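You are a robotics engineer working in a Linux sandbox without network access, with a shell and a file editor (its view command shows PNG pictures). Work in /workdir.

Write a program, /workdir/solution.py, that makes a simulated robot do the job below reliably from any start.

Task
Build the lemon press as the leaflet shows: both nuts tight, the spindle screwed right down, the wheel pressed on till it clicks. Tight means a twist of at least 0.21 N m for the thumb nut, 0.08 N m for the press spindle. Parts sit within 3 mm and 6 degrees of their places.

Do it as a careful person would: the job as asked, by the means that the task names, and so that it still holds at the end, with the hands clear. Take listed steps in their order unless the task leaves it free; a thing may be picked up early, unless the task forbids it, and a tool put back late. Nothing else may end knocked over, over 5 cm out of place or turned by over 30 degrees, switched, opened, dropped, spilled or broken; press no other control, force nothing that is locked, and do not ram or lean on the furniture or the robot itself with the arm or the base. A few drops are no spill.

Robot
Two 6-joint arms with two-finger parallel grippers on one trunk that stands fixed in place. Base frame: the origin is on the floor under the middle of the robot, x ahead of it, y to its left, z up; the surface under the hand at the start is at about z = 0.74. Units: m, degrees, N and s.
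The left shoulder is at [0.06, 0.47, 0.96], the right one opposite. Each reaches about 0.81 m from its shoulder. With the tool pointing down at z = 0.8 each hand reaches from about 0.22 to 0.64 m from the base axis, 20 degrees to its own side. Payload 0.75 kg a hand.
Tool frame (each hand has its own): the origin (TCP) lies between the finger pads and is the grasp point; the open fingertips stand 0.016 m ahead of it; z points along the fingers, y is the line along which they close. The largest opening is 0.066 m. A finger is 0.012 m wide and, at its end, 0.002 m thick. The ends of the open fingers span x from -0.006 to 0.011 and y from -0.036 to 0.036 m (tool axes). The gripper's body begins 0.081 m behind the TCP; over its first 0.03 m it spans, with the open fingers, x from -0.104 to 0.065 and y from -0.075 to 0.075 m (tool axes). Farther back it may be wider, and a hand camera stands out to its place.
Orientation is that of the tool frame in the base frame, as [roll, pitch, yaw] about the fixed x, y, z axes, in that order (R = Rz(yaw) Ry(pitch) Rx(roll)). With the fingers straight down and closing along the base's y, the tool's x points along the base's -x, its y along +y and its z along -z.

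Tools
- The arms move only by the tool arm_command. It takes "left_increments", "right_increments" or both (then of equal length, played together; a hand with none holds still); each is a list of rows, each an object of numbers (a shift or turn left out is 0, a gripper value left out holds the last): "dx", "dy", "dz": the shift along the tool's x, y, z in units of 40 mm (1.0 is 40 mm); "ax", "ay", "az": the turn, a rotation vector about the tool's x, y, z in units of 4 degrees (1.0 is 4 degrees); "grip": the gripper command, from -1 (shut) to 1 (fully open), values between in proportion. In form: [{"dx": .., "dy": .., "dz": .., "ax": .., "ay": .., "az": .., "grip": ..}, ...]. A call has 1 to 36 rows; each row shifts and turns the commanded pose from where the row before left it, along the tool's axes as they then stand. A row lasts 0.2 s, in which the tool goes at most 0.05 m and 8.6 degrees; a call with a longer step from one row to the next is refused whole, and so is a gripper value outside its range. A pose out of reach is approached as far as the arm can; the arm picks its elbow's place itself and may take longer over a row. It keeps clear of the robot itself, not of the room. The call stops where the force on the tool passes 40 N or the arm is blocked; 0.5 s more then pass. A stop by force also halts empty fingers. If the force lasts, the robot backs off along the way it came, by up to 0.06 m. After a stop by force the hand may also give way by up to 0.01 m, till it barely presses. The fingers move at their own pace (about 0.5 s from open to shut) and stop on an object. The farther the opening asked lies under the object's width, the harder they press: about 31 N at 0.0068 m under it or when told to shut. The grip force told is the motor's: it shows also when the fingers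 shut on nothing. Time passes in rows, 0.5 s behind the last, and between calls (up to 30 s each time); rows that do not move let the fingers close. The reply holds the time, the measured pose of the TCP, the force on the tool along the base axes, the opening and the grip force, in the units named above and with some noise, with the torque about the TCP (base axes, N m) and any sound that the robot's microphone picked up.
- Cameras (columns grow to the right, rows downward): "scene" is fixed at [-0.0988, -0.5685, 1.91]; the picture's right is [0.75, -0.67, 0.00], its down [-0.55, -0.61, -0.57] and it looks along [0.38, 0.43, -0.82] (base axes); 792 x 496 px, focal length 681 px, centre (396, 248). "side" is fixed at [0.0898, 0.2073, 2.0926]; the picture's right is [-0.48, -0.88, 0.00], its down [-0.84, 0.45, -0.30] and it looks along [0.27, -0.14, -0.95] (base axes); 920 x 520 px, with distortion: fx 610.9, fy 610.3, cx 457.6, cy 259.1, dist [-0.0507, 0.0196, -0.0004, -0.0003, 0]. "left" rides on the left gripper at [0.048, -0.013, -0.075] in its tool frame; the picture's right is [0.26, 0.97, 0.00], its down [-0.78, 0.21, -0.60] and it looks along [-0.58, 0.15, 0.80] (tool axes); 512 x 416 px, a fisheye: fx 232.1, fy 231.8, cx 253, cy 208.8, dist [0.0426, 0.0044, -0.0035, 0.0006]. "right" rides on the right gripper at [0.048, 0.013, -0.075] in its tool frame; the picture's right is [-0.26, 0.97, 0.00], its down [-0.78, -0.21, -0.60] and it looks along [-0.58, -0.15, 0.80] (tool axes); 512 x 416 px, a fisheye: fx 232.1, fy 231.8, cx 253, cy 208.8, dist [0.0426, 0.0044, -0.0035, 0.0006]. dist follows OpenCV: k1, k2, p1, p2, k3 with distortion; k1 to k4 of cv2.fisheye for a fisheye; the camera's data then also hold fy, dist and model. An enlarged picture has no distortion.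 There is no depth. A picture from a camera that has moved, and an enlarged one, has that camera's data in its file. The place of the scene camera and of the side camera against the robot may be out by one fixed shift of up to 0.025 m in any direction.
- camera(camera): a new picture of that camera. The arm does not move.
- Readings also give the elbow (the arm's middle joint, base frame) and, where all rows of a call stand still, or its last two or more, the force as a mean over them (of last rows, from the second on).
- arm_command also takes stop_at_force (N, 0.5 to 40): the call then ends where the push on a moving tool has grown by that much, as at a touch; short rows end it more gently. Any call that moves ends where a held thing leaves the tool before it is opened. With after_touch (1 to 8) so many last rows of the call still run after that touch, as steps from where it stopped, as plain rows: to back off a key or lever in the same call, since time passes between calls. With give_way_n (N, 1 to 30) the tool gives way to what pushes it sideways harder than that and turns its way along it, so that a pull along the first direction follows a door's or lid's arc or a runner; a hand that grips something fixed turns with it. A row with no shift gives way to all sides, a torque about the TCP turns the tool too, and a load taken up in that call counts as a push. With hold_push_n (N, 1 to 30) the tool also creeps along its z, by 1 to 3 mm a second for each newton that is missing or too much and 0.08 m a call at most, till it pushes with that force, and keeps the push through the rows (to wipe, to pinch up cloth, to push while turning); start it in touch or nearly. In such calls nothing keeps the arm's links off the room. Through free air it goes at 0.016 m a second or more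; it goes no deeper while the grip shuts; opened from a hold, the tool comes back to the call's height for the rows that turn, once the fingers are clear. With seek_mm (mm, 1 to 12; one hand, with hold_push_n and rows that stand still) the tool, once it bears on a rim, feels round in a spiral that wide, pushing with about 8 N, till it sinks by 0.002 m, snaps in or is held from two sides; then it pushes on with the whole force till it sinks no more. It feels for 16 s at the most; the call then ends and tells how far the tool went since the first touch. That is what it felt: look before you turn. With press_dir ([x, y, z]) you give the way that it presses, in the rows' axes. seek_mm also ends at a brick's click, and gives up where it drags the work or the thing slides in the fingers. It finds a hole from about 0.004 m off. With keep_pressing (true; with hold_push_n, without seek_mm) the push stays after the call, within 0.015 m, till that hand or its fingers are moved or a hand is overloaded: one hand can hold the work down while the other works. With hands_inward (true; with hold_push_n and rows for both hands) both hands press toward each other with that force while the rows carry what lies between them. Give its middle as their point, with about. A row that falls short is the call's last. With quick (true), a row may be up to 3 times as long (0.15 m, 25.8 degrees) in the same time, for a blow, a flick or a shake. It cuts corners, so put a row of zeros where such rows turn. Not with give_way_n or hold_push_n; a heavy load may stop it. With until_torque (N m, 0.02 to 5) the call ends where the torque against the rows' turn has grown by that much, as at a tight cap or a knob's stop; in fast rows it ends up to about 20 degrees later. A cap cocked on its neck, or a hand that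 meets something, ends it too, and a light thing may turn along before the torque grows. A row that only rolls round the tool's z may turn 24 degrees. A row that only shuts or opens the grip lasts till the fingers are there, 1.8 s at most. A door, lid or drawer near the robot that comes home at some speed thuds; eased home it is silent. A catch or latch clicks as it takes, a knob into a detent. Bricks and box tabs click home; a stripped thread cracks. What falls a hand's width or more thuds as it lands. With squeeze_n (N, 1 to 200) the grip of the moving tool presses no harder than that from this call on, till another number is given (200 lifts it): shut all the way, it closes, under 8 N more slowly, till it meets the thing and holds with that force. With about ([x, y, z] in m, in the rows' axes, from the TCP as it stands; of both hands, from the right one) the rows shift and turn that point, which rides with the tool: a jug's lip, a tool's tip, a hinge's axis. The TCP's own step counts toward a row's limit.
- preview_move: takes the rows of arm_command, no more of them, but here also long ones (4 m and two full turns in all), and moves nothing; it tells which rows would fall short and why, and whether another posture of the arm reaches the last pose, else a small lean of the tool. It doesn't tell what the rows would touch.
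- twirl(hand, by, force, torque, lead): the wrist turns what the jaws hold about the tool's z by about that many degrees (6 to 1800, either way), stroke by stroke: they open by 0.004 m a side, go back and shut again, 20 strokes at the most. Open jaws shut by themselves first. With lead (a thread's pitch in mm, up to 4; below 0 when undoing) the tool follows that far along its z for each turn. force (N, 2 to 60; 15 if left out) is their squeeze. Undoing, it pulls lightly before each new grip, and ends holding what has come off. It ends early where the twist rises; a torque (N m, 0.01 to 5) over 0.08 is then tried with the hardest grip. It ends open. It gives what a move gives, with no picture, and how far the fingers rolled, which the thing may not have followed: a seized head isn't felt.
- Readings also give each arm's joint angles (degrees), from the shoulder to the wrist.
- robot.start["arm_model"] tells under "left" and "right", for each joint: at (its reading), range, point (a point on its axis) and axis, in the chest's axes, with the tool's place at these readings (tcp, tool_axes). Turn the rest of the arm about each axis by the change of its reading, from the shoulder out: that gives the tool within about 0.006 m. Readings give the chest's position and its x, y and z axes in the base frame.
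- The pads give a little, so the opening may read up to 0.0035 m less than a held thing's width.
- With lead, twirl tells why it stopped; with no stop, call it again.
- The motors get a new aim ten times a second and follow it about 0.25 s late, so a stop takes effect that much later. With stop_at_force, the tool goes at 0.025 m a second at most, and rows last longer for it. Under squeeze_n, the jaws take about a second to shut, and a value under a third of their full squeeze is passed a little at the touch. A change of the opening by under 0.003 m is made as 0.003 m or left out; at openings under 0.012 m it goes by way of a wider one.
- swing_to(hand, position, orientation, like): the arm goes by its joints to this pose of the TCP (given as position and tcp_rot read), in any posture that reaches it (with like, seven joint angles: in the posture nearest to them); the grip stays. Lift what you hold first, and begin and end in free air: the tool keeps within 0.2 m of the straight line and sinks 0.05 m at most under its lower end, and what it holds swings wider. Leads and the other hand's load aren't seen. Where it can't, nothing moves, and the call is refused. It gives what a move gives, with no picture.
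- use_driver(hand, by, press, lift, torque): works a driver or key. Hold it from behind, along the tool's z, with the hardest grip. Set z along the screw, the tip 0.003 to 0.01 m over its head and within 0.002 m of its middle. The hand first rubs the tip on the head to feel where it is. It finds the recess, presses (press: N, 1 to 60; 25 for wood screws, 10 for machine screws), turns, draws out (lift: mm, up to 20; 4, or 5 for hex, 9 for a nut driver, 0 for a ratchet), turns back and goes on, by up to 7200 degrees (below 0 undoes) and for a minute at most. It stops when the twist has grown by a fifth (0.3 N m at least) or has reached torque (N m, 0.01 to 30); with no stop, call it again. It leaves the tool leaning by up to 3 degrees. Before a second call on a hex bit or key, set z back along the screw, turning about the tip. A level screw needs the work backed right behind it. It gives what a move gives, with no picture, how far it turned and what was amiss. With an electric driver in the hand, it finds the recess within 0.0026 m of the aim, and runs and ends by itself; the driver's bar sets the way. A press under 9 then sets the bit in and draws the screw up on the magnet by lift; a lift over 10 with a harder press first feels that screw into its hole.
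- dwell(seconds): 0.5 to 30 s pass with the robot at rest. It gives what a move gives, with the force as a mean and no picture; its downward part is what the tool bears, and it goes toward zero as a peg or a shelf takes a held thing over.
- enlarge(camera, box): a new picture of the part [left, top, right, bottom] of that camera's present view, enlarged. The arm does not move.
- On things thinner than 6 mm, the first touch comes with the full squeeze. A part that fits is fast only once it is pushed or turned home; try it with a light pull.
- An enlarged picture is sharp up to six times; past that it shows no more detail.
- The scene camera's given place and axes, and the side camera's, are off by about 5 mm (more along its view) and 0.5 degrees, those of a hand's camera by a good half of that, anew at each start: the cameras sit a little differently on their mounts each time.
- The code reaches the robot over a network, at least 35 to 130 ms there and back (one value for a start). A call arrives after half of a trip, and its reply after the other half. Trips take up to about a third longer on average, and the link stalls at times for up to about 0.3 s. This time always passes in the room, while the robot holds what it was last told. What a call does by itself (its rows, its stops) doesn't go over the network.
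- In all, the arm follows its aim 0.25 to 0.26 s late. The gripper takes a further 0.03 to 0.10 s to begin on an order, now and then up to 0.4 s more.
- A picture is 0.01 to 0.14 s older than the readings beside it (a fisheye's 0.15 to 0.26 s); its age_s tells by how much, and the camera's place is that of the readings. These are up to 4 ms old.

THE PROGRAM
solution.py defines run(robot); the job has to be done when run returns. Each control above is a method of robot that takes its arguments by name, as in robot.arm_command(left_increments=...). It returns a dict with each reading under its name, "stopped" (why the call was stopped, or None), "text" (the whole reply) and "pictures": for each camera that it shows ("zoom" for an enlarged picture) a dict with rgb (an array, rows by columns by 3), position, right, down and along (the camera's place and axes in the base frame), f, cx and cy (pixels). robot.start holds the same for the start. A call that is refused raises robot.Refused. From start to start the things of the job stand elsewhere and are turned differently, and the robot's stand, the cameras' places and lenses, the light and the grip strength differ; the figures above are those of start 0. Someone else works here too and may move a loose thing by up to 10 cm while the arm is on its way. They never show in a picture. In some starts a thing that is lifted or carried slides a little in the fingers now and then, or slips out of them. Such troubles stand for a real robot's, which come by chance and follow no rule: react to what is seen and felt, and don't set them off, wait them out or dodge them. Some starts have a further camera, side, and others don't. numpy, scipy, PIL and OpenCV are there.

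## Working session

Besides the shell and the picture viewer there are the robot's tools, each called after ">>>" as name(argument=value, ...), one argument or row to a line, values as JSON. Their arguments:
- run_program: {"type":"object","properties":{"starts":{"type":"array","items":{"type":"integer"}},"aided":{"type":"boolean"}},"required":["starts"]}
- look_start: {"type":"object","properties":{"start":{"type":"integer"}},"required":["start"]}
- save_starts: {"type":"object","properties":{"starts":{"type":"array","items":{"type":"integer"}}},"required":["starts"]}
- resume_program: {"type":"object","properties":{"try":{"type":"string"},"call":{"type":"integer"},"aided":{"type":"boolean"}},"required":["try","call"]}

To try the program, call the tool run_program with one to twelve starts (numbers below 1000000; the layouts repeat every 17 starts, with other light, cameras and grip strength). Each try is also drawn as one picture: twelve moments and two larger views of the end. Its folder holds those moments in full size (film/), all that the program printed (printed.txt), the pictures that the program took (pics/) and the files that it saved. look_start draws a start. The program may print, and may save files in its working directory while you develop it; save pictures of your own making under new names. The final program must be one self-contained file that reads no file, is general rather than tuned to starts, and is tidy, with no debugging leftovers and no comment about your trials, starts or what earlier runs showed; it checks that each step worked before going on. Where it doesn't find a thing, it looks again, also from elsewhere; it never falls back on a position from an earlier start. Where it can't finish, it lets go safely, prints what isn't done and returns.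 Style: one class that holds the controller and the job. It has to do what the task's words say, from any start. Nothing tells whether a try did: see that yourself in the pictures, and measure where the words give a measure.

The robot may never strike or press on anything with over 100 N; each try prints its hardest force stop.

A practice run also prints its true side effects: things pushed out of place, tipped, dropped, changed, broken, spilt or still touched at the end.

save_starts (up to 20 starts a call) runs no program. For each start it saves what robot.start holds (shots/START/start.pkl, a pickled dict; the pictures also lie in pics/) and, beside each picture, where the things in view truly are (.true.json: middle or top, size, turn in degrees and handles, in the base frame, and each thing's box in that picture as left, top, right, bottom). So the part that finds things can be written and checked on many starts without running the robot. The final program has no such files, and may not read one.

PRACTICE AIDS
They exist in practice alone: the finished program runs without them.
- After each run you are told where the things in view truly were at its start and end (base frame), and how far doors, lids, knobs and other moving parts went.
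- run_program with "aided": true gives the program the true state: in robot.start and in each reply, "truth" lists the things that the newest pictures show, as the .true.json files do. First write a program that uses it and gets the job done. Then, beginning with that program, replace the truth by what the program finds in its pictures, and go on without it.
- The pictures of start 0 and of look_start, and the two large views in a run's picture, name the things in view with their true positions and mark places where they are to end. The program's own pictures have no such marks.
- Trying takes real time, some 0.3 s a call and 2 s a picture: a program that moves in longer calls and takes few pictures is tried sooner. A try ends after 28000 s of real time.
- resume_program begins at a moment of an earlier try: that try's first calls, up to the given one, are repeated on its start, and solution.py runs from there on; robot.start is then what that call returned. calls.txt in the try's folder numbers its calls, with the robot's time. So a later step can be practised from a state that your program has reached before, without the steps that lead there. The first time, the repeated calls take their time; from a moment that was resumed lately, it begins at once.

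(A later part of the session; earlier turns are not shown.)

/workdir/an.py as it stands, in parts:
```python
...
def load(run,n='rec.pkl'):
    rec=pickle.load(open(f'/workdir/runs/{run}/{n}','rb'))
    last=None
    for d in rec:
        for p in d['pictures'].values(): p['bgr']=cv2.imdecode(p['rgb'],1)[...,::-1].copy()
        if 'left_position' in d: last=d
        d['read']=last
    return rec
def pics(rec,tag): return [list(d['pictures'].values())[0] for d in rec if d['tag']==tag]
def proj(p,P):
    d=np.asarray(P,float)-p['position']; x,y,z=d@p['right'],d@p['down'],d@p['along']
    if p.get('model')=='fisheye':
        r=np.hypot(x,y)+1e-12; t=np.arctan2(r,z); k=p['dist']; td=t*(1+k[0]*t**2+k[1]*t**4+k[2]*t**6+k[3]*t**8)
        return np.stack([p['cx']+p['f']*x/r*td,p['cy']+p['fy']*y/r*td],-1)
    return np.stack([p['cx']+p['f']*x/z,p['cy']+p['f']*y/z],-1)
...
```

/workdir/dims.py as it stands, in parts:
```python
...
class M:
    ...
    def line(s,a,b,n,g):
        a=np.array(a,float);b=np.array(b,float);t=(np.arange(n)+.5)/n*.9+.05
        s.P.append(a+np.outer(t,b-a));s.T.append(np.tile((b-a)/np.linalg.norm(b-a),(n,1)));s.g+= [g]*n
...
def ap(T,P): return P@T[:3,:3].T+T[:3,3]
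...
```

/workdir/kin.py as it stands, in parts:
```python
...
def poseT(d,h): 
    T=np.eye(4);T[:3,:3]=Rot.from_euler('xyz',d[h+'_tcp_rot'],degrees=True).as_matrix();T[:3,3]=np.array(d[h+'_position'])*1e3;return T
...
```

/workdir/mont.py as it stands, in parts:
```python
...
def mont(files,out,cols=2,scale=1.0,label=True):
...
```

```bash
cd /workdir && cat dims.py && cat kin.py && cat exp3.py && ls runs && ls runs/008_start5 | head -30
```

```text
# offline: parametric edge model fit (mm units)
from an import *
from scipy.optimize import least_squares
class M:
    def __init__(s): s.P=[];s.T=[];s.g=[];s.R=[];s.S=[]
    def line(s,a,b,n,g):
        a=np.array(a,float);b=np.array(b,float);t=(np.arange(n)+.5)/n*.9+.05
        s.P.append(a+np.outer(t,b-a));s.T.append(np.tile((b-a)/np.linalg.norm(b-a),(n,1)));s.g+= [g]*n
    def circle(s,c,r,z,n,g,a0=0,a1=360):
        a=np.radians(a0+(np.arange(n)+.5)/n*(a1-a0))
        s.P.append(np.c_[c[0]+r*np.cos(a),c[1]+r*np.sin(a),a*0+z]);s.T.append(np.c_[-np.sin(a),np.cos(a),a*0]);s.g+=[g]*n
    def poly(s,pts,z,n,g):
        for i in range(len(pts)): s.line([*pts[i-1],z],[*pts[i],z],n,g)
    def rrect(s,hx,hy,r,z,n,g,c=(0,0)):
        for sx in(1,-1):
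            s.line([c[0]+sx*hx,c[1]-hy+r,z],[c[0]+sx*hx,c[1]+hy-r,z],n,g); s.line([c[0]-hx+r,c[1]+sx*hy,z],[c[0]+hx-r,c[1]+sx*hy,z],n,g)
        if r>0:
            for k,(sx,sy) in enumerate([(1,1),(-1,1),(-1,-1),(1,-1)]): s.circle((c[0]+sx*(hx-r),c[1]+sy*(hy-r)),r,z,3,g+'c',90*k,90*k+90)
    def round(s,c,r,z0,z1,n,g): s.R.append((c,r,z0,z1,n,g))
    def prism(s,pts,z0,z1,e=0.3):
        pts=np.array(pts,float); d=np.roll(pts,-1,0)-pts; n=np.c_[d[:,1],-d[:,0]]; n/=np.linalg.norm(n,axis=1)[:,None]
        n*=np.sign(((pts-pts.mean(0))*n).sum(1))[:,None]
        s.S.append((np.r_[np.c_[n,n[:,0]*0],[[0,0,1],[0,0,-1]]],np.r_[(n*pts).sum(1),z1,-z0]-e))
    def box(s,c,hx,hy,z0,z1,a=0,e=0.3): s.prism(rectpts(c,hx,hy,a),z0,z1,e)
    def cyl(s,c,r,z0,z1,e=0.2):
        a=np.arange(20)*np.pi/10; s.prism(np.c_[c[0]+r*np.cos(a),c[1]+r*np.sin(a)],z0,z1,e)
    def pts(s,eye):
        P=list(s.P);T=list(s.T);g=list(s.g)
        for c,r,z0,z1,n,gg in s.R:
            d=eye[:2]-c; a=np.arctan2(d[1],d[0]); b=np.arccos(min(1,r/np.hypot(*d))); z=z0+(np.arange(n)+.5)/n*(z1-z0)
            for sg in(1,-1):
                P.append(np.c_[z*0+c[0]+r*np.cos(a+sg*b),z*0+c[1]+r*np.sin(a+sg*b),z]);T.append(np.tile([0,0,1.],(n,1)));g+=[gg]*n
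        return np.vstack(P),np.vstack(T),np.array(g)
    def vis(s,P,eye):
        ok=np.ones(len(P),bool); D=eye-P
        for N,d in s.S:
            a=d-P@N.T; b=D@N.T; t=a/np.where(np.abs(b)<1e-9,1e-9,b)
            ok&=~(np.maximum(np.where(b<0,t,-9).max(1),0)<np.minimum(np.where(b>=0,t,9).min(1),1))
        return ok
def rectpts(c,hx,hy,a=0):
    a=np.radians(a); R=np.array([[np.cos(a),-np.sin(a)],[np.sin(a),np.cos(a)]])
    return np.array([[hx,hy],[-hx,hy],[-hx,-hy],[hx,-hy]])@R.T+c
def camT(p):
    T=np.eye(4); R=np.c_[p['right'],p['down'],p['along']]; u,_,v=np.linalg.svd(R); T[:3,:3]=u@v; T[:3,3]=p['position']*1000; return T
def projc(p,P):
    return proj(dict(p,position=np.zeros(3),right=np.eye(3)[0],down=np.eye(3)[1],along=np.eye(3)[2]),P)
def objT(x,y,yaw,z=740):
    T=np.eye(4);T[:3,:3]=Rot.from_euler('z',yaw,degrees=True).as_matrix();T[:3,3]=x,y,z;return T
def dT(v):
    T=np.eye(4);T[:3,:3]=Rot.from_rotvec(v[3:]).as_matrix();T[:3,3]=v[:3];return T
def ap(T,P): return P@T[:3,:3].T+T[:3,3]
def profiles(p,m,T,R,step=1.0):
    eye=np.linalg.inv(T)[:3,3]; P,t,g=m.pts(eye); ok=m.vis(P,eye)
    Pc=ap(T,P); dist=np.linalg.norm(Pc,axis=1); d=Pc/dist[:,None]; n=np.cross(d,t@T[:3,:3].T); sn=np.linalg.norm(n,axis=1); ok&=sn>0.15; n/=sn[:,None]+1e-12; tt=np.cross(n,d)
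    uv=projc(p,d); px=1e-4/np.linalg.norm(projc(p,d+1e-4*n)-uv,axis=1)*step
    H,W=p['bgr'].shape[:2]; ok&=(uv[:,0]>3)&(uv[:,0]<W-4)&(uv[:,1]>3)&(uv[:,1]<H-4)&(d[:,2]>.1)
    k=np.arange(-R-1,R+2)
    if 'I' not in p: p['I']=cv2.GaussianBlur(np.log(p['bgr'].astype(np.float32)+25),(0,0),0.7)
    pr=0
    for o in(-1.5,0,1.5):
        q=projc(p,d[:,None]+px[:,None,None]*(k[None,:,None]*n[:,None]+o*tt[:,None])).astype(np.float32)
        pr=pr+cv2.remap(p['I'],q[...,0],q[...,1],cv2.INTER_LINEAR,borderMode=cv2.BORDER_REPLICATE)/3
    G=np.linalg.norm(pr[:,2:]-pr[:,:-2],axis=2)/2
    if 'mask' in p:
        q=np.clip(uv,0,[W-1,H-1]).astype(int); ok&=~p['mask'][q[:,1],q[:,0]]
    return P,ok,d,n,px,G,dist,g
def match(p,m,T,R,sig):
    P,ok,d,n,px,G,dist,g=profiles(p,m,T,R)
    k=np.arange(-R,R+1); pk=np.zeros_like(G,bool); pk[:,1:-1]=(G[:,1:-1]>=G[:,:-2])&(G[:,1:-1]>G[:,2:])
    sc=pk*np.minimum(G,0.3)*np.exp(-.5*(k/sig)**2); j=np.clip(sc.argmax(1),1,2*R-1); i=np.arange(len(j))
    a,b,c=G[i,j-1],G[i,j],G[i,j+1]; off=k[j]+np.clip(.5*(a-c)/np.minimum(a-2*b+c,-1e-9),-.5,.5)
    ok&=(b>0.02)&pk[i,j]
    return ok,n-(off*px)[:,None]*d,px,np.minimum(b/0.08,1),g
def coarse(p,m,T,rad,yaws=(0,),step=2):
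    I=cv2.GaussianBlur(np.log(p['bgr'].astype(np.float32)+25),(0,0),step*.8); gx=cv2.Sobel(I,-1,1,0)/8; gy=cv2.Sobel(I,-1,0,1)/8
    A=np.arange(8)*np.pi/8; G=np.stack([np.minimum(np.linalg.norm(gx*np.cos(a)+gy*np.sin(a),axis=2)*step,0.12) for a in A]); G-=G.min(0)
    if 'mask' in p: G[:,p['mask']]=0
    H,W=I.shape[:2]; best=(-1,); o=np.arange(-rad,rad+1,step); U,V=[a.ravel() for a in np.meshgrid(o,o)]
    for y in yaws:
        T1=T@objT(0,0,y,0); eye=np.linalg.inv(T1)[:3,3]; P,t,g=m.pts(eye); ok=m.vis(P,eye); P=P[ok];t=t[ok]
        if len(P)>250: i=np.linspace(0,len(P)-1,250).astype(int);P=P[i];t=t[i]
        uv=projc(p,ap(T1,P)); e=projc(p,ap(T1,P+.1*t))-uv; b=np.round(np.arctan2(e[:,0],-e[:,1])/np.pi*8).astype(int)%8
        sc=G[b[:,None],np.clip(uv[:,1:]+V+.5,0,H-1).astype(int),np.clip(uv[:,:1]+U+.5,0,W-1).astype(int)].mean(0); j=sc.argmax()
        if sc[j]>best[0]: best=(sc[j],T1,U[j],V[j])
    _,T1,u,v=best; c=T1[:3,3]; J=np.stack([(projc(p,c+e)-projc(p,c)) for e in np.eye(3)],1); T1=T1.copy(); T1[:3,3]+=np.linalg.pinv(J)@[u,v]
    return T1
def bundle(fn,dims,free,views,sched=((8,5),(5,2.5),(4,2),(3,1.5),(3,1.5)),prior=(20,20,20,.01,.01,.1),quiet=False):
    """views: list of [p,T(obj->cam)]"""
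    dims=dict(dims); T0=[v[1].copy() for v in views]; X=np.zeros((len(views),6)); prior=np.array(prior); d0=np.array([dims[k] for k in free],float)
    for R,sig in sched:
        m=fn(dims); mt=[match(p,m,T,R,sig) for p,T in views]; ms=[fn({**dims,k:dims[k]+.01}) for k in free]; nf=len(free)
        blocks=[]
        for (p,T),(ok,n,px,w,g) in zip(views,mt):
            eye=np.linalg.inv(T)[:3,3]; P=m.pts(eye)[0]; Pc=ap(T,P); sc=1/(np.linalg.norm(Pc,axis=1)*px); no=n@T[:3,:3]*sc[:,None]
            J=np.c_[np.array([((mm.pts(eye)[0]-P)*no).sum(1)/.01 for mm in ms]).reshape(nf,len(P)).T,no,np.cross(P,no)]
            blocks.append((J[ok],((n*Pc).sum(1)*sc)[ok],w[ok],g[ok],(1/sc)[ok]))
        x=np.zeros(nf+6*len(views))
        for it in range(8):
            A=np.diag(np.r_[np.ones(nf)/4,np.tile(1/prior**2,len(views))]); b=-A@np.r_[np.array([dims[k] for k in free])-d0,X.ravel()]
            for i,(J,r,w,g,_) in enumerate(blocks):
                ix=np.r_[np.arange(nf),nf+6*i+np.arange(6)].astype(int); e=r+J@x[ix]; W=w/(1+(e/max(.5,sig*(.7**it)))**2)**2
                A[np.ix_(ix,ix)]+=J.T@(J*W[:,None]); b[ix]-=J.T@(W*r)
            x=np.linalg.solve(A,b)
        for k,v in zip(free,x): dims[k]+=v
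        X+=x[nf:].reshape(-1,6)
        for i,v in enumerate(views): v[1]=v[1]@dT(x[nf+6*i:nf+6*i+6])
    sd=np.sqrt(np.diag(np.linalg.inv(A)))
    if not quiet:
        print(' '.join(f'{k}={dims[k]:.2f}({s:.2f})' for k,s in zip(free,sd)))
        print('rms',[round(float(np.median(np.abs(b[1]))),2) for b in blocks],[len(b[1]) for b in blocks])
    return dims
def draw(p,m,T,scale=1,crop=True):
    eye=np.linalg.inv(T)[:3,3]; P,t,g=m.pts(eye); ok=m.vis(P,eye); uv=projc(p,ap(T,P[ok]))
    im=cv2.resize(p['bgr'],None,fx=scale,fy=scale,interpolation=cv2.INTER_CUBIC); uv=(uv+.5)*scale-.5
    im=np.clip(255*(im/255.)**.75,0,255).astype(np.uint8)
    for u in uv: cv2.circle(im,(int(u[0]*16),int(u[1]*16)),14,(255,0,255),-1,cv2.LINE_AA,4)
    if crop:
        a=np.maximum(uv.min(0)-15,0).astype(int);b=(uv.max(0)+15).astype(int); im=im[a[1]:b[1],a[0]:b[0]]
    return im
def truth(rec,name): return [t for t in rec[0]['truth'] if t['name']==name]
def base(d):
    m=M(); m.rrect(115-d['e'],83-d['e'],d['rc'],d['h'],20,'top'); m.rrect(115,83,12,d['b'],20,'bot')
    m.prism([(115,75),(107,83),(-107,83),(-115,75),(-115,-75),(-107,-83),(107,-83),(115,-75)],0,d['h'])
    for sx in(1,-1):
        for sy in(1,-1):
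            for c in((sx*d['pa'],sy*d['pb']),(sx*d['pb'],sy*d['pa'])):
                m.circle(c,d['pr'],d['ph'],8,'pegb'); m.circle(c,d['pt'],d['pz'],8,'pegt'); m.round(c,d['pr'],d['ph'],d['ph']+4,2,'pegs'); m.cyl(c,d['pr'],0,d['ph']+4); m.cyl(c,d['pt'],0,d['pz'])
        c=(sx*d['rx'],0); m.round(c,d['rr'],15,118,14,'rod'); m.round(c,d['tr'],124,134,4,'thr'); m.circle(c,d['rt'],d['rz'],12,'rtop'); m.cyl(c,d['rr']-.3,0,136)
    return m
BASE=dict(e=0.5,rc=11.6,h=11.5,b=1.3,pa=45,pb=74.5,pr=3.8,ph=12,pt=1.7,pz=19.5,rx=93,rr=3.9,tr=3.95,rt=2.95,rz=137)
RUNS=['004_start5','004_start9','004_start13']
def rot2(a): a=np.radians(a); return np.array([[np.cos(a),-np.sin(a)],[np.sin(a),np.cos(a)]])
def pan(d):
    m=M(); o=d['o']; i=d['i']; H=d['H']; h=d['h']
    m.rrect(o,o,d['rc'],H,16,'rim'); m.rrect(70,70,8,d['b'],12,'bot'); m.rrect(i,i,d['rc']-2,H,16,'rimi')
    for a in range(4): m.box(rot2(90*a)@[68.7,0],1.3,66,0,H-.3,90*a,0.2)
    m.box((0,0),68,68,0,d['fl']); m.cyl((0,0),33,0,d['bz']); m.circle((0,0),d['br'],d['bz'],30,'boss')
    for sx in(1,-1):
        for xx in(d['s0'],d['s1']): m.line([sx*xx,-72,d['sh']],[sx*xx,-95,d['sh']],5,'sp')
    for k in range(10):
        R=rot2(90+36*k)
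        for r0,r1,w in((d['o0'],d['o1'],d['ow']),(33,d['i1'],d['iw'])):
            q=np.array([[r0,-w],[r1,-w],[r1,w],[r0,w]])@R.T; m.prism(q,0,h,.2)
            m.line([*q[1],h],[*q[2],h],4,'w1')
            if r0>40: m.line([*q[0],h],[*q[3],h],4,'w0'); m.line([*q[0],h],[*q[1],h],1,'we'); m.line([*q[2],h],[*q[3],h],1,'we')
        R2=rot2(126+36*k); q=np.array([R@[d['w0'],d['ww']],R@[d['w1'],d['ww']],R2@[d['w1'],-d['ww']],R2@[d['w0'],-d['ww']]]); m.prism(q,0,h,.2); m.poly(q,h,2,'wedge')
    return m
PAN=dict(o=69.5,i=67.5,H=20,h=15,rc=8,b=0.5,fl=3,bz=15,br=33,s0=9.3,s1=11.7,sh=14,o0=45,o1=47.5,ow=7.8,i1=35,iw=7.8,w0=37,w1=45.5,ww=9.5)
def rack(d):
    m=M(); m.rrect(d['hx'],d['hy'],0,d['h'],14,'top'); m.rrect(d['hx'],d['hy'],0,0,14,'bot'); m.box((0,0),d['hx'],d['hy'],0,d['h'])
    for y in(-26,26):
        for k in range(-2,3):
            c=np.array([34*k,y]); m.poly(rectpts(c,d['tx'],d['ty']),69,2,'t'); m.poly(rectpts(c,d['sx'],d['sy']),d['sz'],2,'s'); m.poly(rectpts(c,d['px'],d['py']),d['h'],2,'p')
            for q in rectpts(c,d['sx'],d['sy']): m.line([*q,22],[*q,64],4,'v')
            m.box(c,d['sx'],d['sy'],0,d['sz']); m.box(c,d['tx'],d['ty'],0,69)
    return m
RACK=dict(hx=85,hy=43,h=18,tx=7,ty=2.7,sx=9,sy=4.5,sz=66,px=10,py=5.5)
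def stand(d):
    m=M(); w=d['w']
    for z,x0,x1 in((d['h'],d['x0'],d['x1']),(d['H'],d['x1'],d['x2']),(0,d['x0'],d['x2'])):
        m.poly([(x0,-w),(x1,-w),(x1,w),(x0,w)],z,10,'e')
        if z>0: m.prism([(x0,-w),(x1,-w),(x1,w),(x0,w)],0,z)
    m.circle((d['hx'],0),d['hr'],d['H'],16,'hole')
    for x in(-27.5,27.5):
        m.circle((x,0),d['r'],d['tz'],16,'t'); m.circle((x,0),d['ri'],d['tz'],12,'ti'); m.round((x,0),d['r'],10,95,12,'s'); m.cyl((x,0),d['r'],0,d['tz'])
    return m
STAND=dict(w=28,h=6,H=26,x0=-53,x1=52,x2=97,hx=75,hr=7.5,r=9,ri=4.6,tz=98)
def hoop(d):
    m=M(); m.circle((0,0),d['R'],d['H'],48,'o'); m.circle((0,0),d['r'],d['H'],48,'i'); m.circle((0,0),49.5,0,48,'b'); m.circle((0,0),d['r'],d['z'],48,'l'); m.circle((0,0),d['r2'],0,48,'bi')
    for k in range(24):
        R=rot2(15*k);R2=rot2(15*k+15); m.prism([R@[d['r']+.3,0],R@[49,0],R2@[49,0],R2@[d['r']+.3,0]],d['z']+.3,14.7,0); m.prism([R@[d['r2']+.5,0],R@[49,0],R2@[49,0],R2@[d['r2']+.5,0]],.3,14.7,0)
    return m
HOOP=dict(R=49,r=37,H=15,z=10,r2=46)
def ram(d):
    m=M(); m.circle((0,0),d['R'],d['h'],40,'t'); m.circle((0,0),34,d['b'],40,'b'); m.cyl((0,0),33.6,0,d['h']); m.round((0,0),d['r'],16,62,12,'s'); m.circle((0,0),d['rt'],d['H'],24,'top'); m.circle((0,0),d['r'],d['z'],24,'cap');m.cyl((0,0),d['r']-.3,0,67.5)
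    return m
RAM=dict(R=33.5,h=12,b=0.5,r=13,rt=12.5,H=68,z=65)
from dims import *
# nominal chain (mm); q = waist, shoulder, elbow, roll, pitch, twist (rad)
def Rz(a): c,s=np.cos(a),np.sin(a); return np.array([[c,-s,0,0],[s,c,0,0],[0,0,1,0],[0,0,0,1.]])
def Ry(a): c,s=np.cos(a),np.sin(a); return np.array([[c,0,s,0],[0,1,0,0],[-s,0,c,0],[0,0,0,1.]])
def Rx(a): c,s=np.cos(a),np.sin(a); return np.array([[1,0,0,0],[0,c,-s,0],[0,s,c,0],[0,0,0,1.]])
def Tr(x,y,z): T=np.eye(4);T[:3,3]=x,y,z;return T
def poseT(d,h): 
    T=np.eye(4);T[:3,:3]=Rot.from_euler('xyz',d[h+'_tcp_rot'],degrees=True).as_matrix();T[:3,3]=np.array(d[h+'_position'])*1e3;return T
def logT(T): return np.r_[T[:3,3],Rot.from_matrix(T[:3,:3]).as_rotvec()]
class Chain:
    def __init__(s,m):
        ix=[0,1,3,4,5,6]; s.at=np.radians(np.array(m['at'])[ix]); s.p=np.array(m['point'])[ix]*1e3+[0,0,960]; s.a=np.array(m['axis'])[ix]; s.a/=np.linalg.norm(s.a,axis=1)[:,None]
        s.T=np.eye(4); s.T[:3,:3]=Rot.from_matrix(np.array(m['tool_axes']).T).as_matrix(); s.T[:3,3]=np.array(m['tcp'])*1e3+[0,0,960]
    def fk(s,q,full=False):
        T=np.eye(4); P=[];A=[]
        for a,p,d in zip(s.a,s.p,q-s.at):
            P.append(ap(T,p));A.append(T[:3,:3]@a); E=np.eye(4);E[:3,:3]=cv2.Rodrigues(a*d)[0];E[:3,3]=p-E[:3,:3]@p;T=T@E
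        return (T@s.T,np.array(P),np.array(A)) if full else T@s.T
    def ik(s,T,q):
        for i in range(20):
            F,P,A=s.fk(q,True); J=np.r_[np.cross(A,F[:3,3]-P).T,A.T*200]; e=np.r_[T[:3,3]-F[:3,3],200*Rot.from_matrix(T[:3,:3]@F[:3,:3].T).as_rotvec()]
            q=q+np.linalg.solve(J.T@J+np.eye(6)*1,J.T@e)
        return q
def qof(d,h): return np.radians(np.array(d[h+'_joint angles'])[[0,1,3,4,5,6]])
def run(robot):
    x=X(robot); t0=time.time()
    th={}
    for t in robot.start['truth']: th.setdefault(t['name'],[]).append(t)
    B=np.array(th['press base'][0]['centre']); rng=np.random.default_rng(2)
    park=lambda h: lean([.27,-SG[h]*.47,1.02],h,0,0)
    try:
        for h in SG: x.swing(h,park(h))
        x.cam('scene'); x.cam('side')
        for h in SG:
            # calibration pictures
            Ts=[]
            while len(Ts)<26:
                p=np.array([rng.uniform(.28,.52),-SG[h]*rng.uniform(-.03,.33)+(B[1] if h=='left' else 0),rng.uniform(.915,.96)])
                if h=='left' and p[1]>B[1]+.2 or h=='right' and p[1]<B[1]-.2: p[2]-=.04
                T=lean(p,h,rng.choice([0,0,10,25,40]),rng.uniform(-110,110),rng.uniform(-10,10))
                if okq(ik(T,h)): Ts.append(T)
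            for T in Ts:
                up=x.cmd[h].copy(); jmove(x,h,T,'pre',2); x.note('move',robot.dwell(seconds=.6)); x.cam(h,h+'_cal')
            # small steps
            for T in (lean([.38,-SG[h]*.04,.96],h,5,30),lean([.36,-SG[h]*.3,.96],h,0,-30)):
                jmove(x,h,T); q=ik(T,h)
                for k in range(14):
                    q1=q+np.radians(rng.choice([-1,1],6)*rng.uniform(.2,2.5,6)); x.move(h,fk(q1,h),'small',still=1)
                    if k%2: x.cam(h,h+'_cal')
            jmove(x,h,park(h))
        h='left'; cam=robot.start['pictures']['scene']['position']; h='left' if cam[1]<0 else 'right'
        p=np.array([.36,SG[h]*-.02,.99]); los=p-cam; los/=np.linalg.norm(los); z=np.array([0,0,-1.]); z-=los*(z@los); z/=np.linalg.norm(z)
        for tw in(0,90,180,270):
            T=np.eye(4); T[:3,:3]=np.c_[los,np.cross(z,los),z]; T[:3,3]=p; T=T@Rz(np.radians(tw)); q=ik(T,h)
            if not okq(q): print('skip',tw,np.degrees(q)); continue
            jmove(x,h,T,still=3)
            for g in(1,-.6):
                x.grip(h,g); x.zoom_at('scene',p-z*.07,.12,'hand')
            x.zoom_at('scene',p-z*.03,.06,'hand')
    finally:
        x.save(); print(time.time()-t0)
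002_start9
003_start9
004_start13
004_start5
004_start9
005_start9
006_start9
007_start9
008_start13
008_start3
008_start5
008_start9
calls.txt
film
film.png
pics
printed.txt
rec.pkl
solution.py
```

View /workdir/start0/pics/000_scene.png

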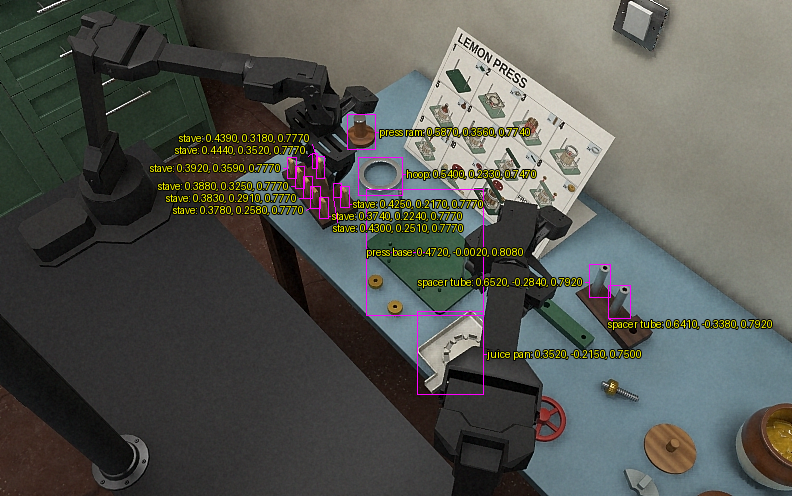

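```bash
cd /workdir && ls runs/002_start9 runs/002_start9/pics; cat mont.py; python3 - <<'E'
from an import *
for run in ['004_start5','004_start9','004_start13','008_start5','008_start13','008_start3']:
    rec=load(run)
    from collections import Counter
    print(run,Counter(d['tag'] for d in rec))
E
```

```text
runs/002_start9:
base.png
beam.png
calls.txt
film
film.png
hz.png
leaf.png
leaf1.png
leaf2.png
leaf3.png
leaf4.png
nuts.png
pan.png
pics
printed.txt
rack.png
solution.py
spindle.png
tubes.png
wheel.png

runs/002_start9/pics:
000_left.json
000_left.png
000_right.json
000_right.png
000_scene.json
000_scene.png
000_side.json
000_side.png
001_zoom.json
001_zoom.png
002_zoom.json
002_zoom.png
003_zoom.json
003_zoom.png
004_zoom.json
004_zoom.png
005_zoom.json
005_zoom.png
006_zoom.json
006_zoom.png
007_zoom.json
007_zoom.png
008_zoom.json
008_zoom.png
009_zoom.json
009_zoom.png
010_zoom.json
010_zoom.png
011_zoom.json
011_zoom.png
012_zoom.json
012_zoom.png
013_zoom.json
013_zoom.png
014_zoom.json
014_zoom.png
import sys,cv2,numpy as np
def mont(files,out,cols=2,scale=1.0,label=True):
    ims=[cv2.imread(f) if isinstance(f,str) else f for f in files]
    ims=[cv2.resize(a,None,fx=scale,fy=scale,interpolation=cv2.INTER_AREA if scale<1 else cv2.INTER_CUBIC) for a in ims]
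    h=max(a.shape[0] for a in ims); w=max(a.shape[1] for a in ims)
    rows=(len(ims)+cols-1)//cols
    M=np.zeros((rows*h,cols*w,3),np.uint8)
    for i,a in enumerate(ims):
        y,x=i//cols*h,i%cols*w
        M[y:y+a.shape[0],x:x+a.shape[1]]=a
        if label and isinstance(files[i],str): cv2.putText(M,files[i].split('/')[-1][:-4],(x+3,y+14),0,0.45,(0,255,255),1)
    cv2.imwrite(out,M)
if __name__=='__main__':
    mont(sys.argv[4:],sys.argv[1],int(sys.argv[2]),float(sys.argv[3]))
004_start5 Counter({'move': 40, 'left_base': 16, 'right_base': 16, 'grip': 10, 'left_fing': 5, 'left_fingz': 5, 'right_fing': 5, 'right_fingz': 5, 'hand': 4, 'swing': 2, 'cam': 2, 'start': 1, 'side_base': 1, 'side_pan': 1, 'side_rack': 1, 'side_tubes': 1, 'side_hoop': 1, 'side_ram': 1, 'side_right': 1, 'scene_base': 1, 'scene_pan': 1, 'scene_rack': 1, 'scene_tubes': 1, 'scene_hoop': 1, 'scene_ram': 1, 'scene_right': 1})
004_start9 Counter({'move': 40, 'left_base': 16, 'right_base': 16, 'grip': 10, 'left_fing': 5, 'left_fingz': 5, 'right_fing': 5, 'right_fingz': 5, 'hand': 4, 'swing': 2, 'cam': 2, 'start': 1, 'side_base': 1, 'side_pan': 1, 'side_rack': 1, 'side_tubes': 1, 'side_hoop': 1, 'side_ram': 1, 'side_right': 1, 'scene_base': 1, 'scene_pan': 1, 'scene_rack': 1, 'scene_tubes': 1, 'scene_hoop': 1, 'scene_ram': 1, 'scene_right': 1})
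004_start13 Counter({'move': 40, 'left_base': 16, 'right_base': 16, 'grip': 10, 'left_fing': 5, 'left_fingz': 5, 'right_fing': 5, 'right_fingz': 5, 'hand': 4, 'swing': 2, 'cam': 2, 'start': 1, 'side_base': 1, 'side_pan': 1, 'side_rack': 1, 'side_tubes': 1, 'side_hoop': 1, 'side_ram': 1, 'side_right': 1, 'scene_base': 1, 'scene_pan': 1, 'scene_rack': 1, 'scene_tubes': 1, 'scene_hoop': 1, 'scene_ram': 1, 'scene_right': 1})
008_start5 Counter({'move': 61, 'small': 56, 'pre': 52, 'left_cal': 40, 'right_cal': 40, 'hand': 9, 'grip': 6, 'swing': 2, 'cam': 2, 'start': 1})
008_start13 Counter({'move': 62, 'small': 56, 'pre': 52, 'left_cal': 40, 'right_cal': 40, 'hand': 12, 'grip': 8, 'swing': 2, 'cam': 2, 'start': 1})
008_start3 Counter({'move': 61, 'small': 56, 'pre': 52, 'left_cal': 40, 'right_cal': 40, 'hand': 9, 'grip': 6, 'swing': 2, 'cam': 2, 'start': 1})
```

```bash
cd /workdir && python3 mont.py v/a.png 2 0.9 runs/002_start9/{leaf3,leaf4,spindle,wheel,nuts,beam}.png; python3 - <<'E'
from an import *
ims=[]
for run in ['008_start13']:
    rec=load(run); ims+=[p['bgr'] for p in pics(rec,'hand')]
mont(ims,'v/b.png',3,0.65)
E
```

```text
(no output)
```

View /workdir/v/a.png

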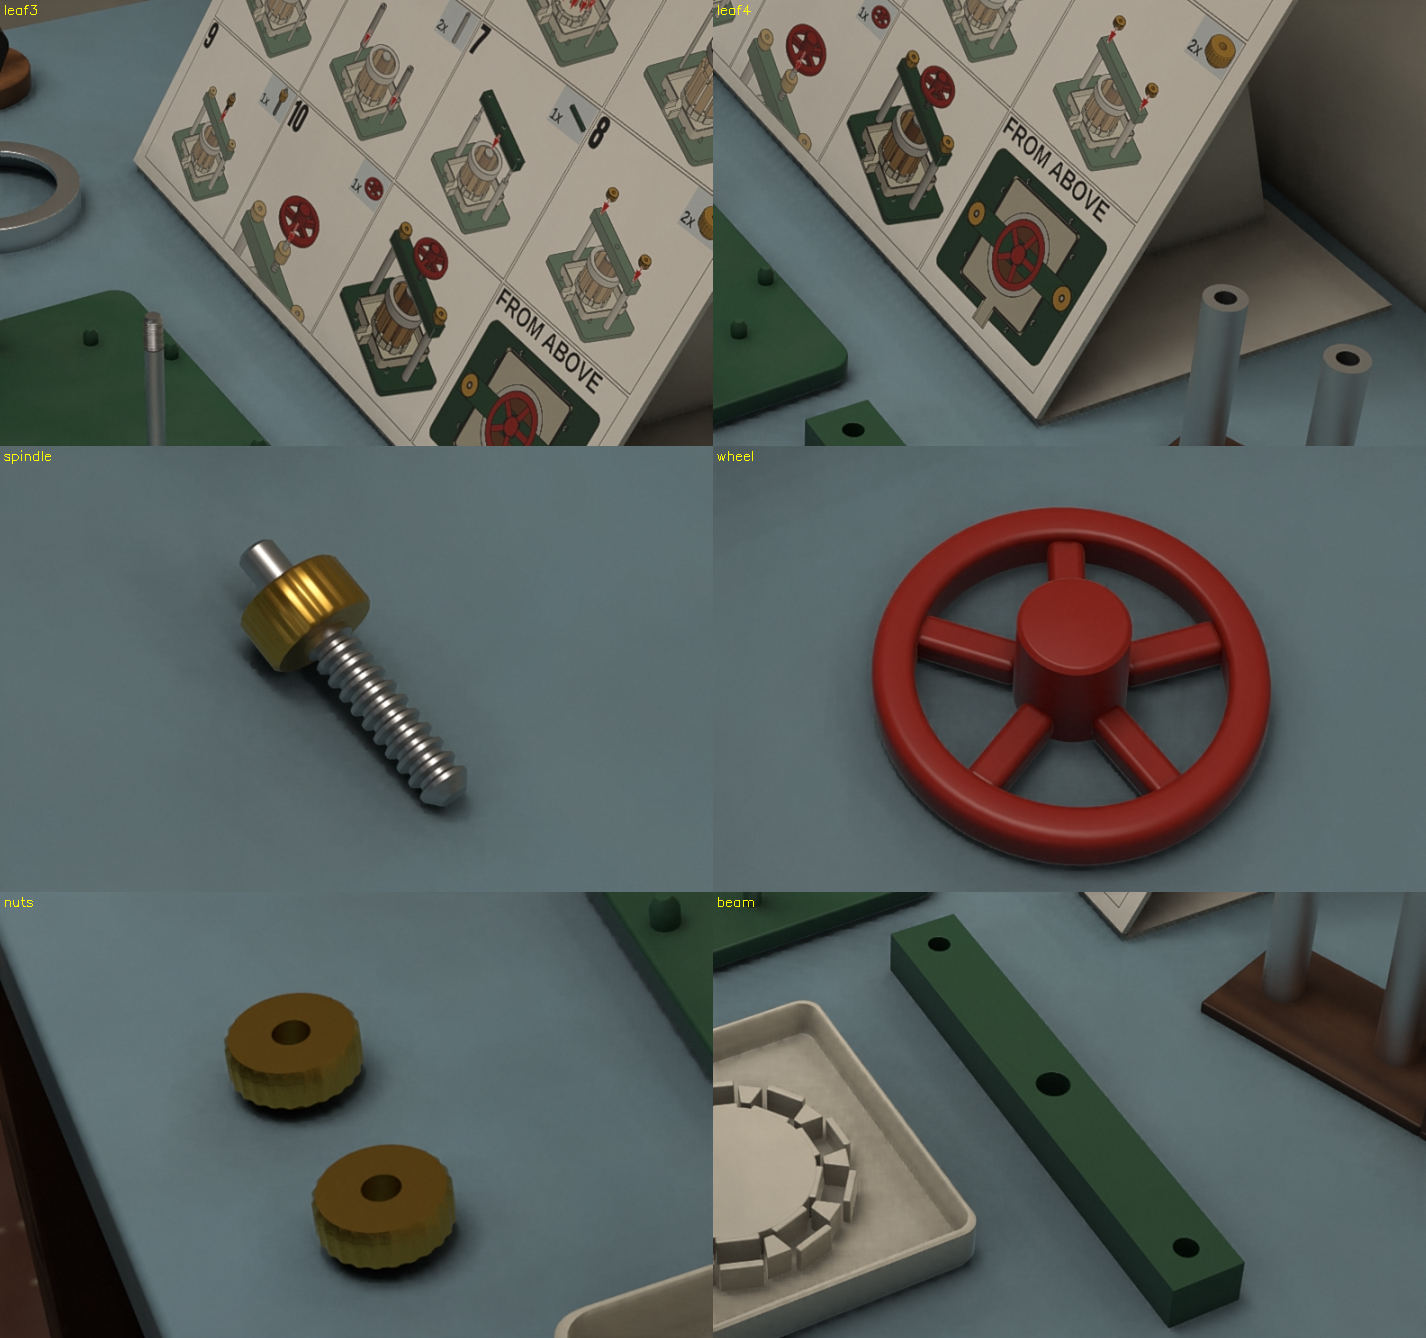

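View /workdir/v/b.png

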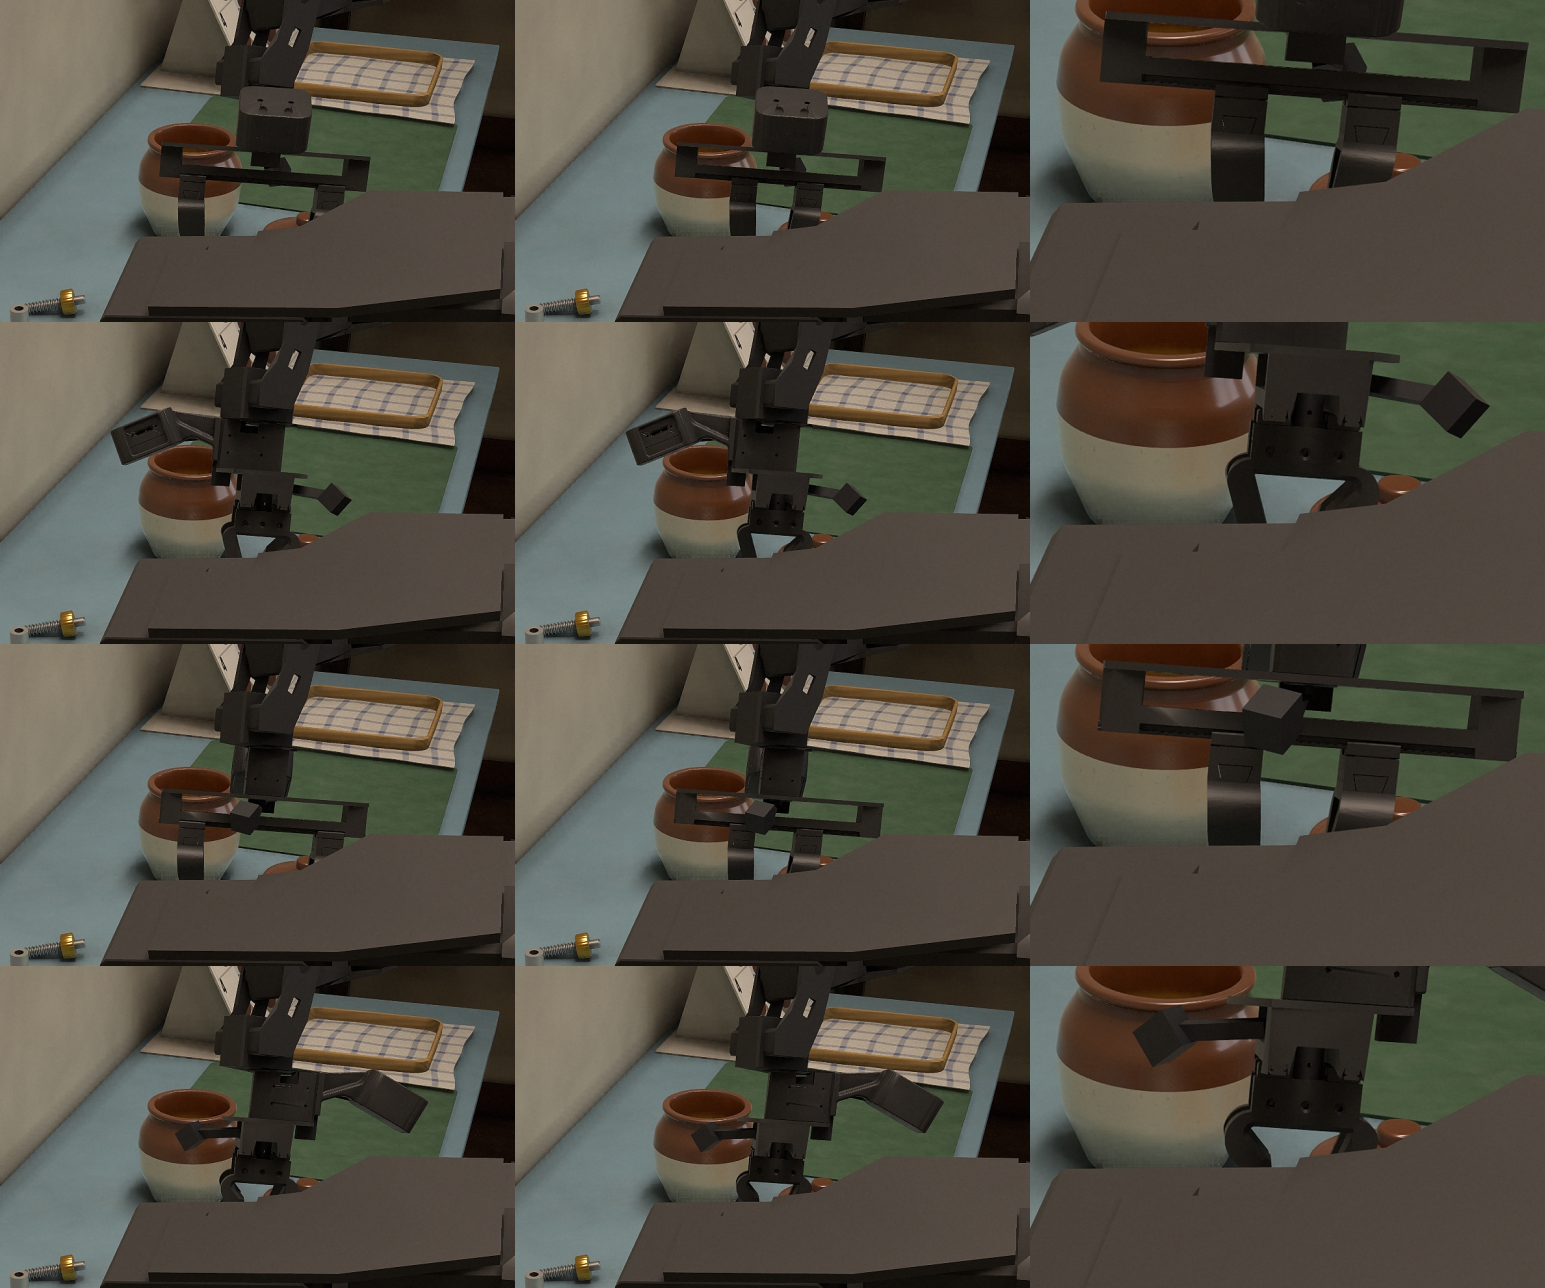

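```bash
cd /workdir && python3 - <<'E'
from an import *
ims=[]
for run in ['008_start5','008_start3']:
    rec=load(run); ims+=[p['bgr'] for p in pics(rec,'hand')][2::3]
rec=load('004_start5'); ims+=[p['bgr'] for p in pics(rec,'hand')][:3]
ims=[np.clip(255*(a/255.)**.6,0,255).astype(np.uint8) for a in ims]
mont(ims,'v/b.png',3,0.6)
ims=[p['bgr'] for p in pics(rec,'left_fing')][::2]+[p['bgr'] for p in pics(rec,'left_fingz')][::2]
ims=[np.clip(255*(a/255.)**.6,0,255).astype(np.uint8) for a in ims]
mont(ims,'v/a.png',3,0.9)
E
```

```text
(no output)
```

View /workdir/v/b.png

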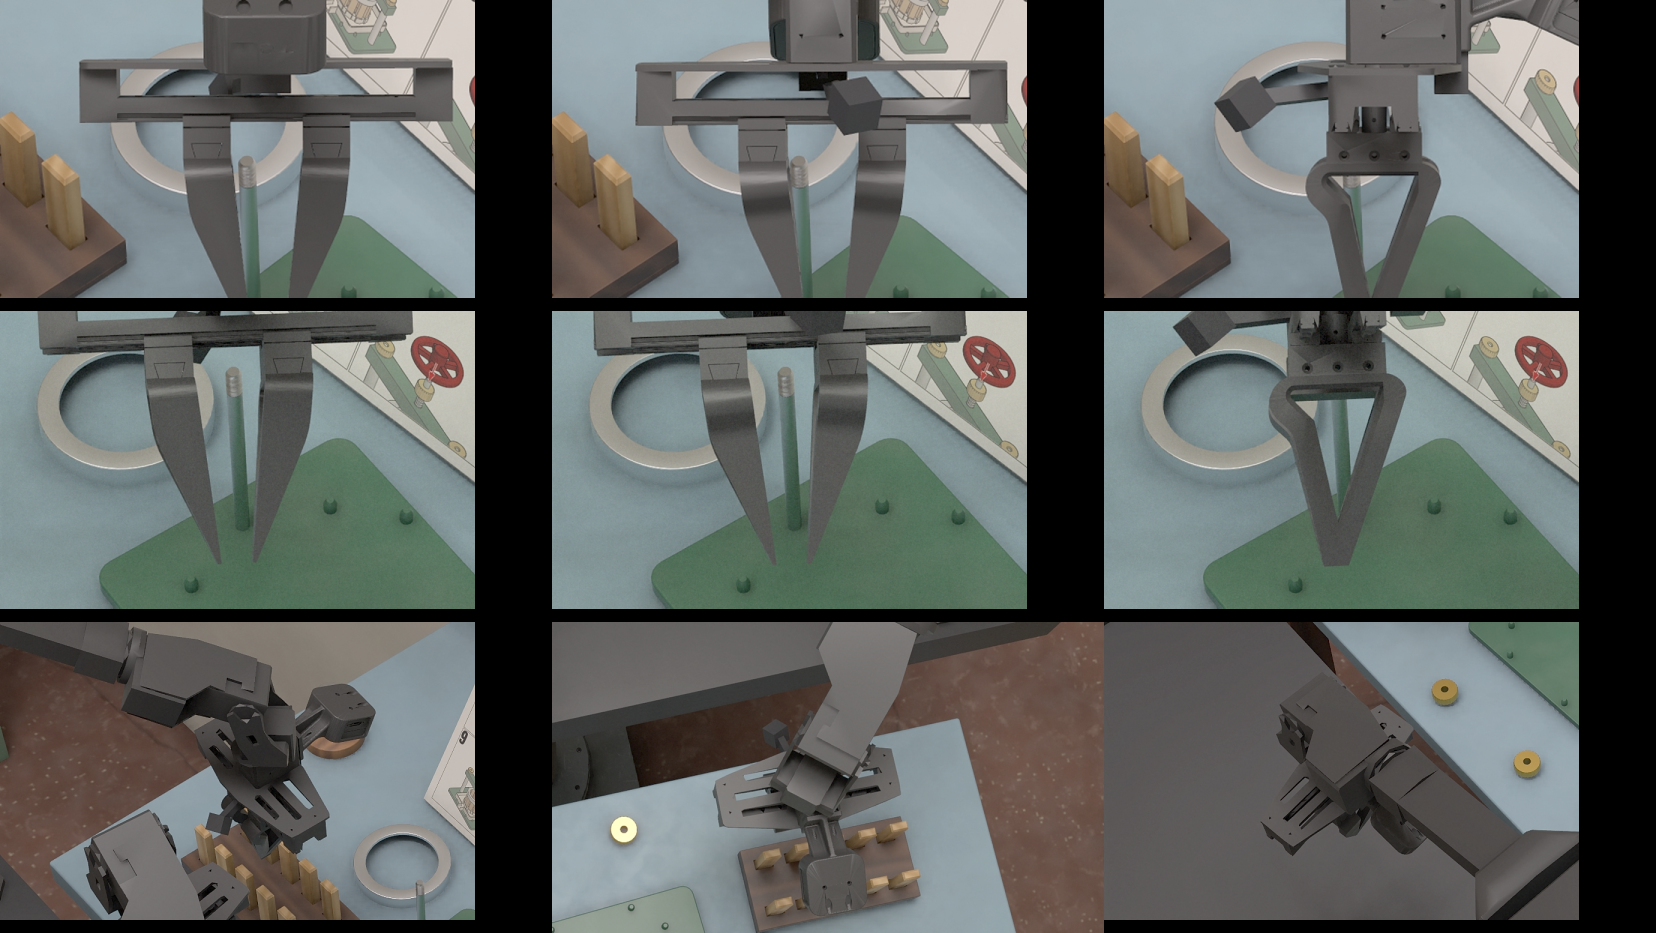

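View /workdir/v/a.png

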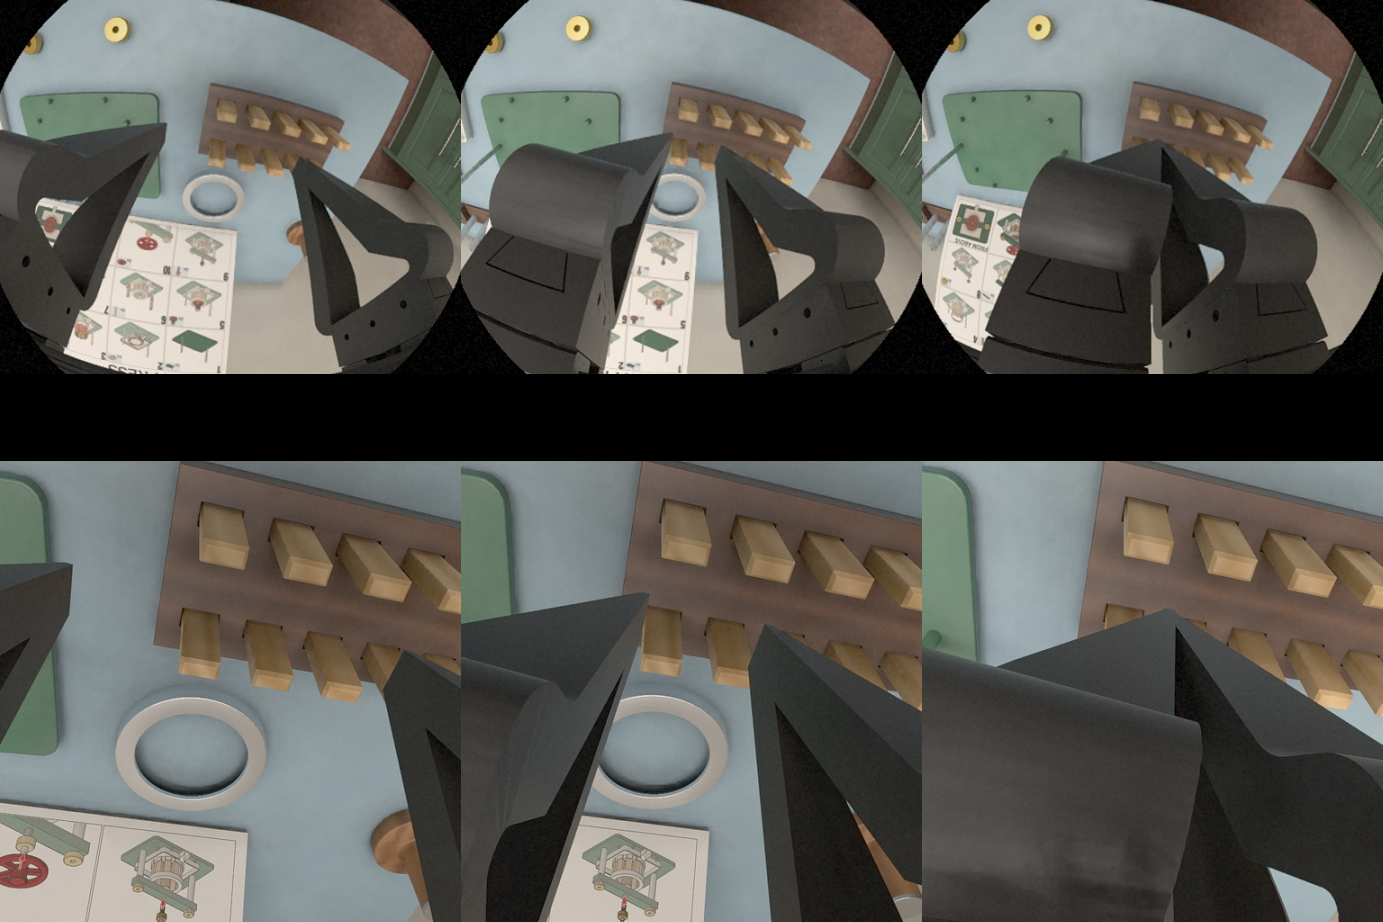

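```bash
cd /workdir && cat > t7.py <<'E'
from kin import *
ims=[]
for run,idx in (('008_start3',(2,8)),('008_start5',(7,))):
    rec=load(run); hs=[d for d in rec if d['tag']=='hand']
    for i in idx:
        d=hs[i]; p=d['pictures']['zoom']; h='left' if p['position'][1]<0 else 'right'
        T=poseT(d['read'],h); los=np.linalg.inv(T)[:3,:3]@p['along']; print(h,los,d['read'][h+'_grip_width'])
        res=.2; Z0=-170 if run.endswith('5') else -110
        if run.endswith('5'): res=.33
        u=np.arange(-140 if run.endswith('5') else -50,80 if run.endswith('5') else 50,res); v=np.arange(Z0,35,res); U,V=np.meshgrid(u,v)
        P=np.stack([0*U,U,V],-1) if abs(los[0])>.7 else np.stack([U,0*U,V],-1)
        m=proj(p,ap(T,P)/1000).astype(np.float32); im=cv2.remap(p['bgr'],m[...,0],m[...,1],cv2.INTER_CUBIC); im=np.clip(255*(im/255.)**.6,0,255).astype(np.uint8); o=im.copy()
        for g in range(-200,200,10):
            col=(0,0,255) if g==0 else (0,255,255)
            x=int((g-u[0])/res);y=int((g-v[0])/res); cv2.line(o,(x,0),(x,9999),col,1); cv2.line(o,(0,y),(9999,y),col,1)
        ims.append(cv2.addWeighted(im,.7,o,.3,0))
cv2.imwrite('v/a.png',np.hstack([np.pad(a,((0,730-a.shape[0]),(0,5),(0,0))) for a in ims]))
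E
python3 t7.py; python3 - <<'E'
import json,glob
for s in range(17):
    t=json.load(open(glob.glob(f'/workdir/shots/{s}/pics/*scene.true.json')[0]))
    t=t if isinstance(t,list) else t.get('things',t)
    print(s,[ (a['name'][:6],a['centre'][2]) for a in t if a['name'] in('press base','juice pan')],end=' ')
E
```

```text
left [0.9947 0.0544 0.0868] 0.0129
left [-0.0524  0.995   0.0853] 0.0129
left [-0.0465  0.9964  0.0707] 0.013
0 [('press ', 0.808), ('juice ', 0.75)] 1 [('press ', 0.808), ('juice ', 0.75)] 2 [('press ', 0.808), ('juice ', 0.75)] 3 [('press ', 0.808), ('juice ', 0.75)] 4 [('press ', 0.808), ('juice ', 0.75)] 5 [('press ', 0.808), ('juice ', 0.75)] 6 [('press ', 0.808), ('juice ', 0.75)] 7 [('press ', 0.808), ('juice ', 0.75)] 8 [('press ', 0.808), ('juice ', 0.75)] 9 [('press ', 0.808), ('juice ', 0.75)] 10 [('press ', 0.808), ('juice ', 0.75)] 11 [('press ', 0.808), ('juice ', 0.75)] 12 [('press ', 0.808), ('juice ', 0.75)] 13 [('press ', 0.808), ('juice ', 0.75)] 14 [('press ', 0.808), ('juice ', 0.75)] 15 [('press ', 0.808), ('juice ', 0.75)] 16 [('press ', 0.808), ('juice ', 0.75)] 
```

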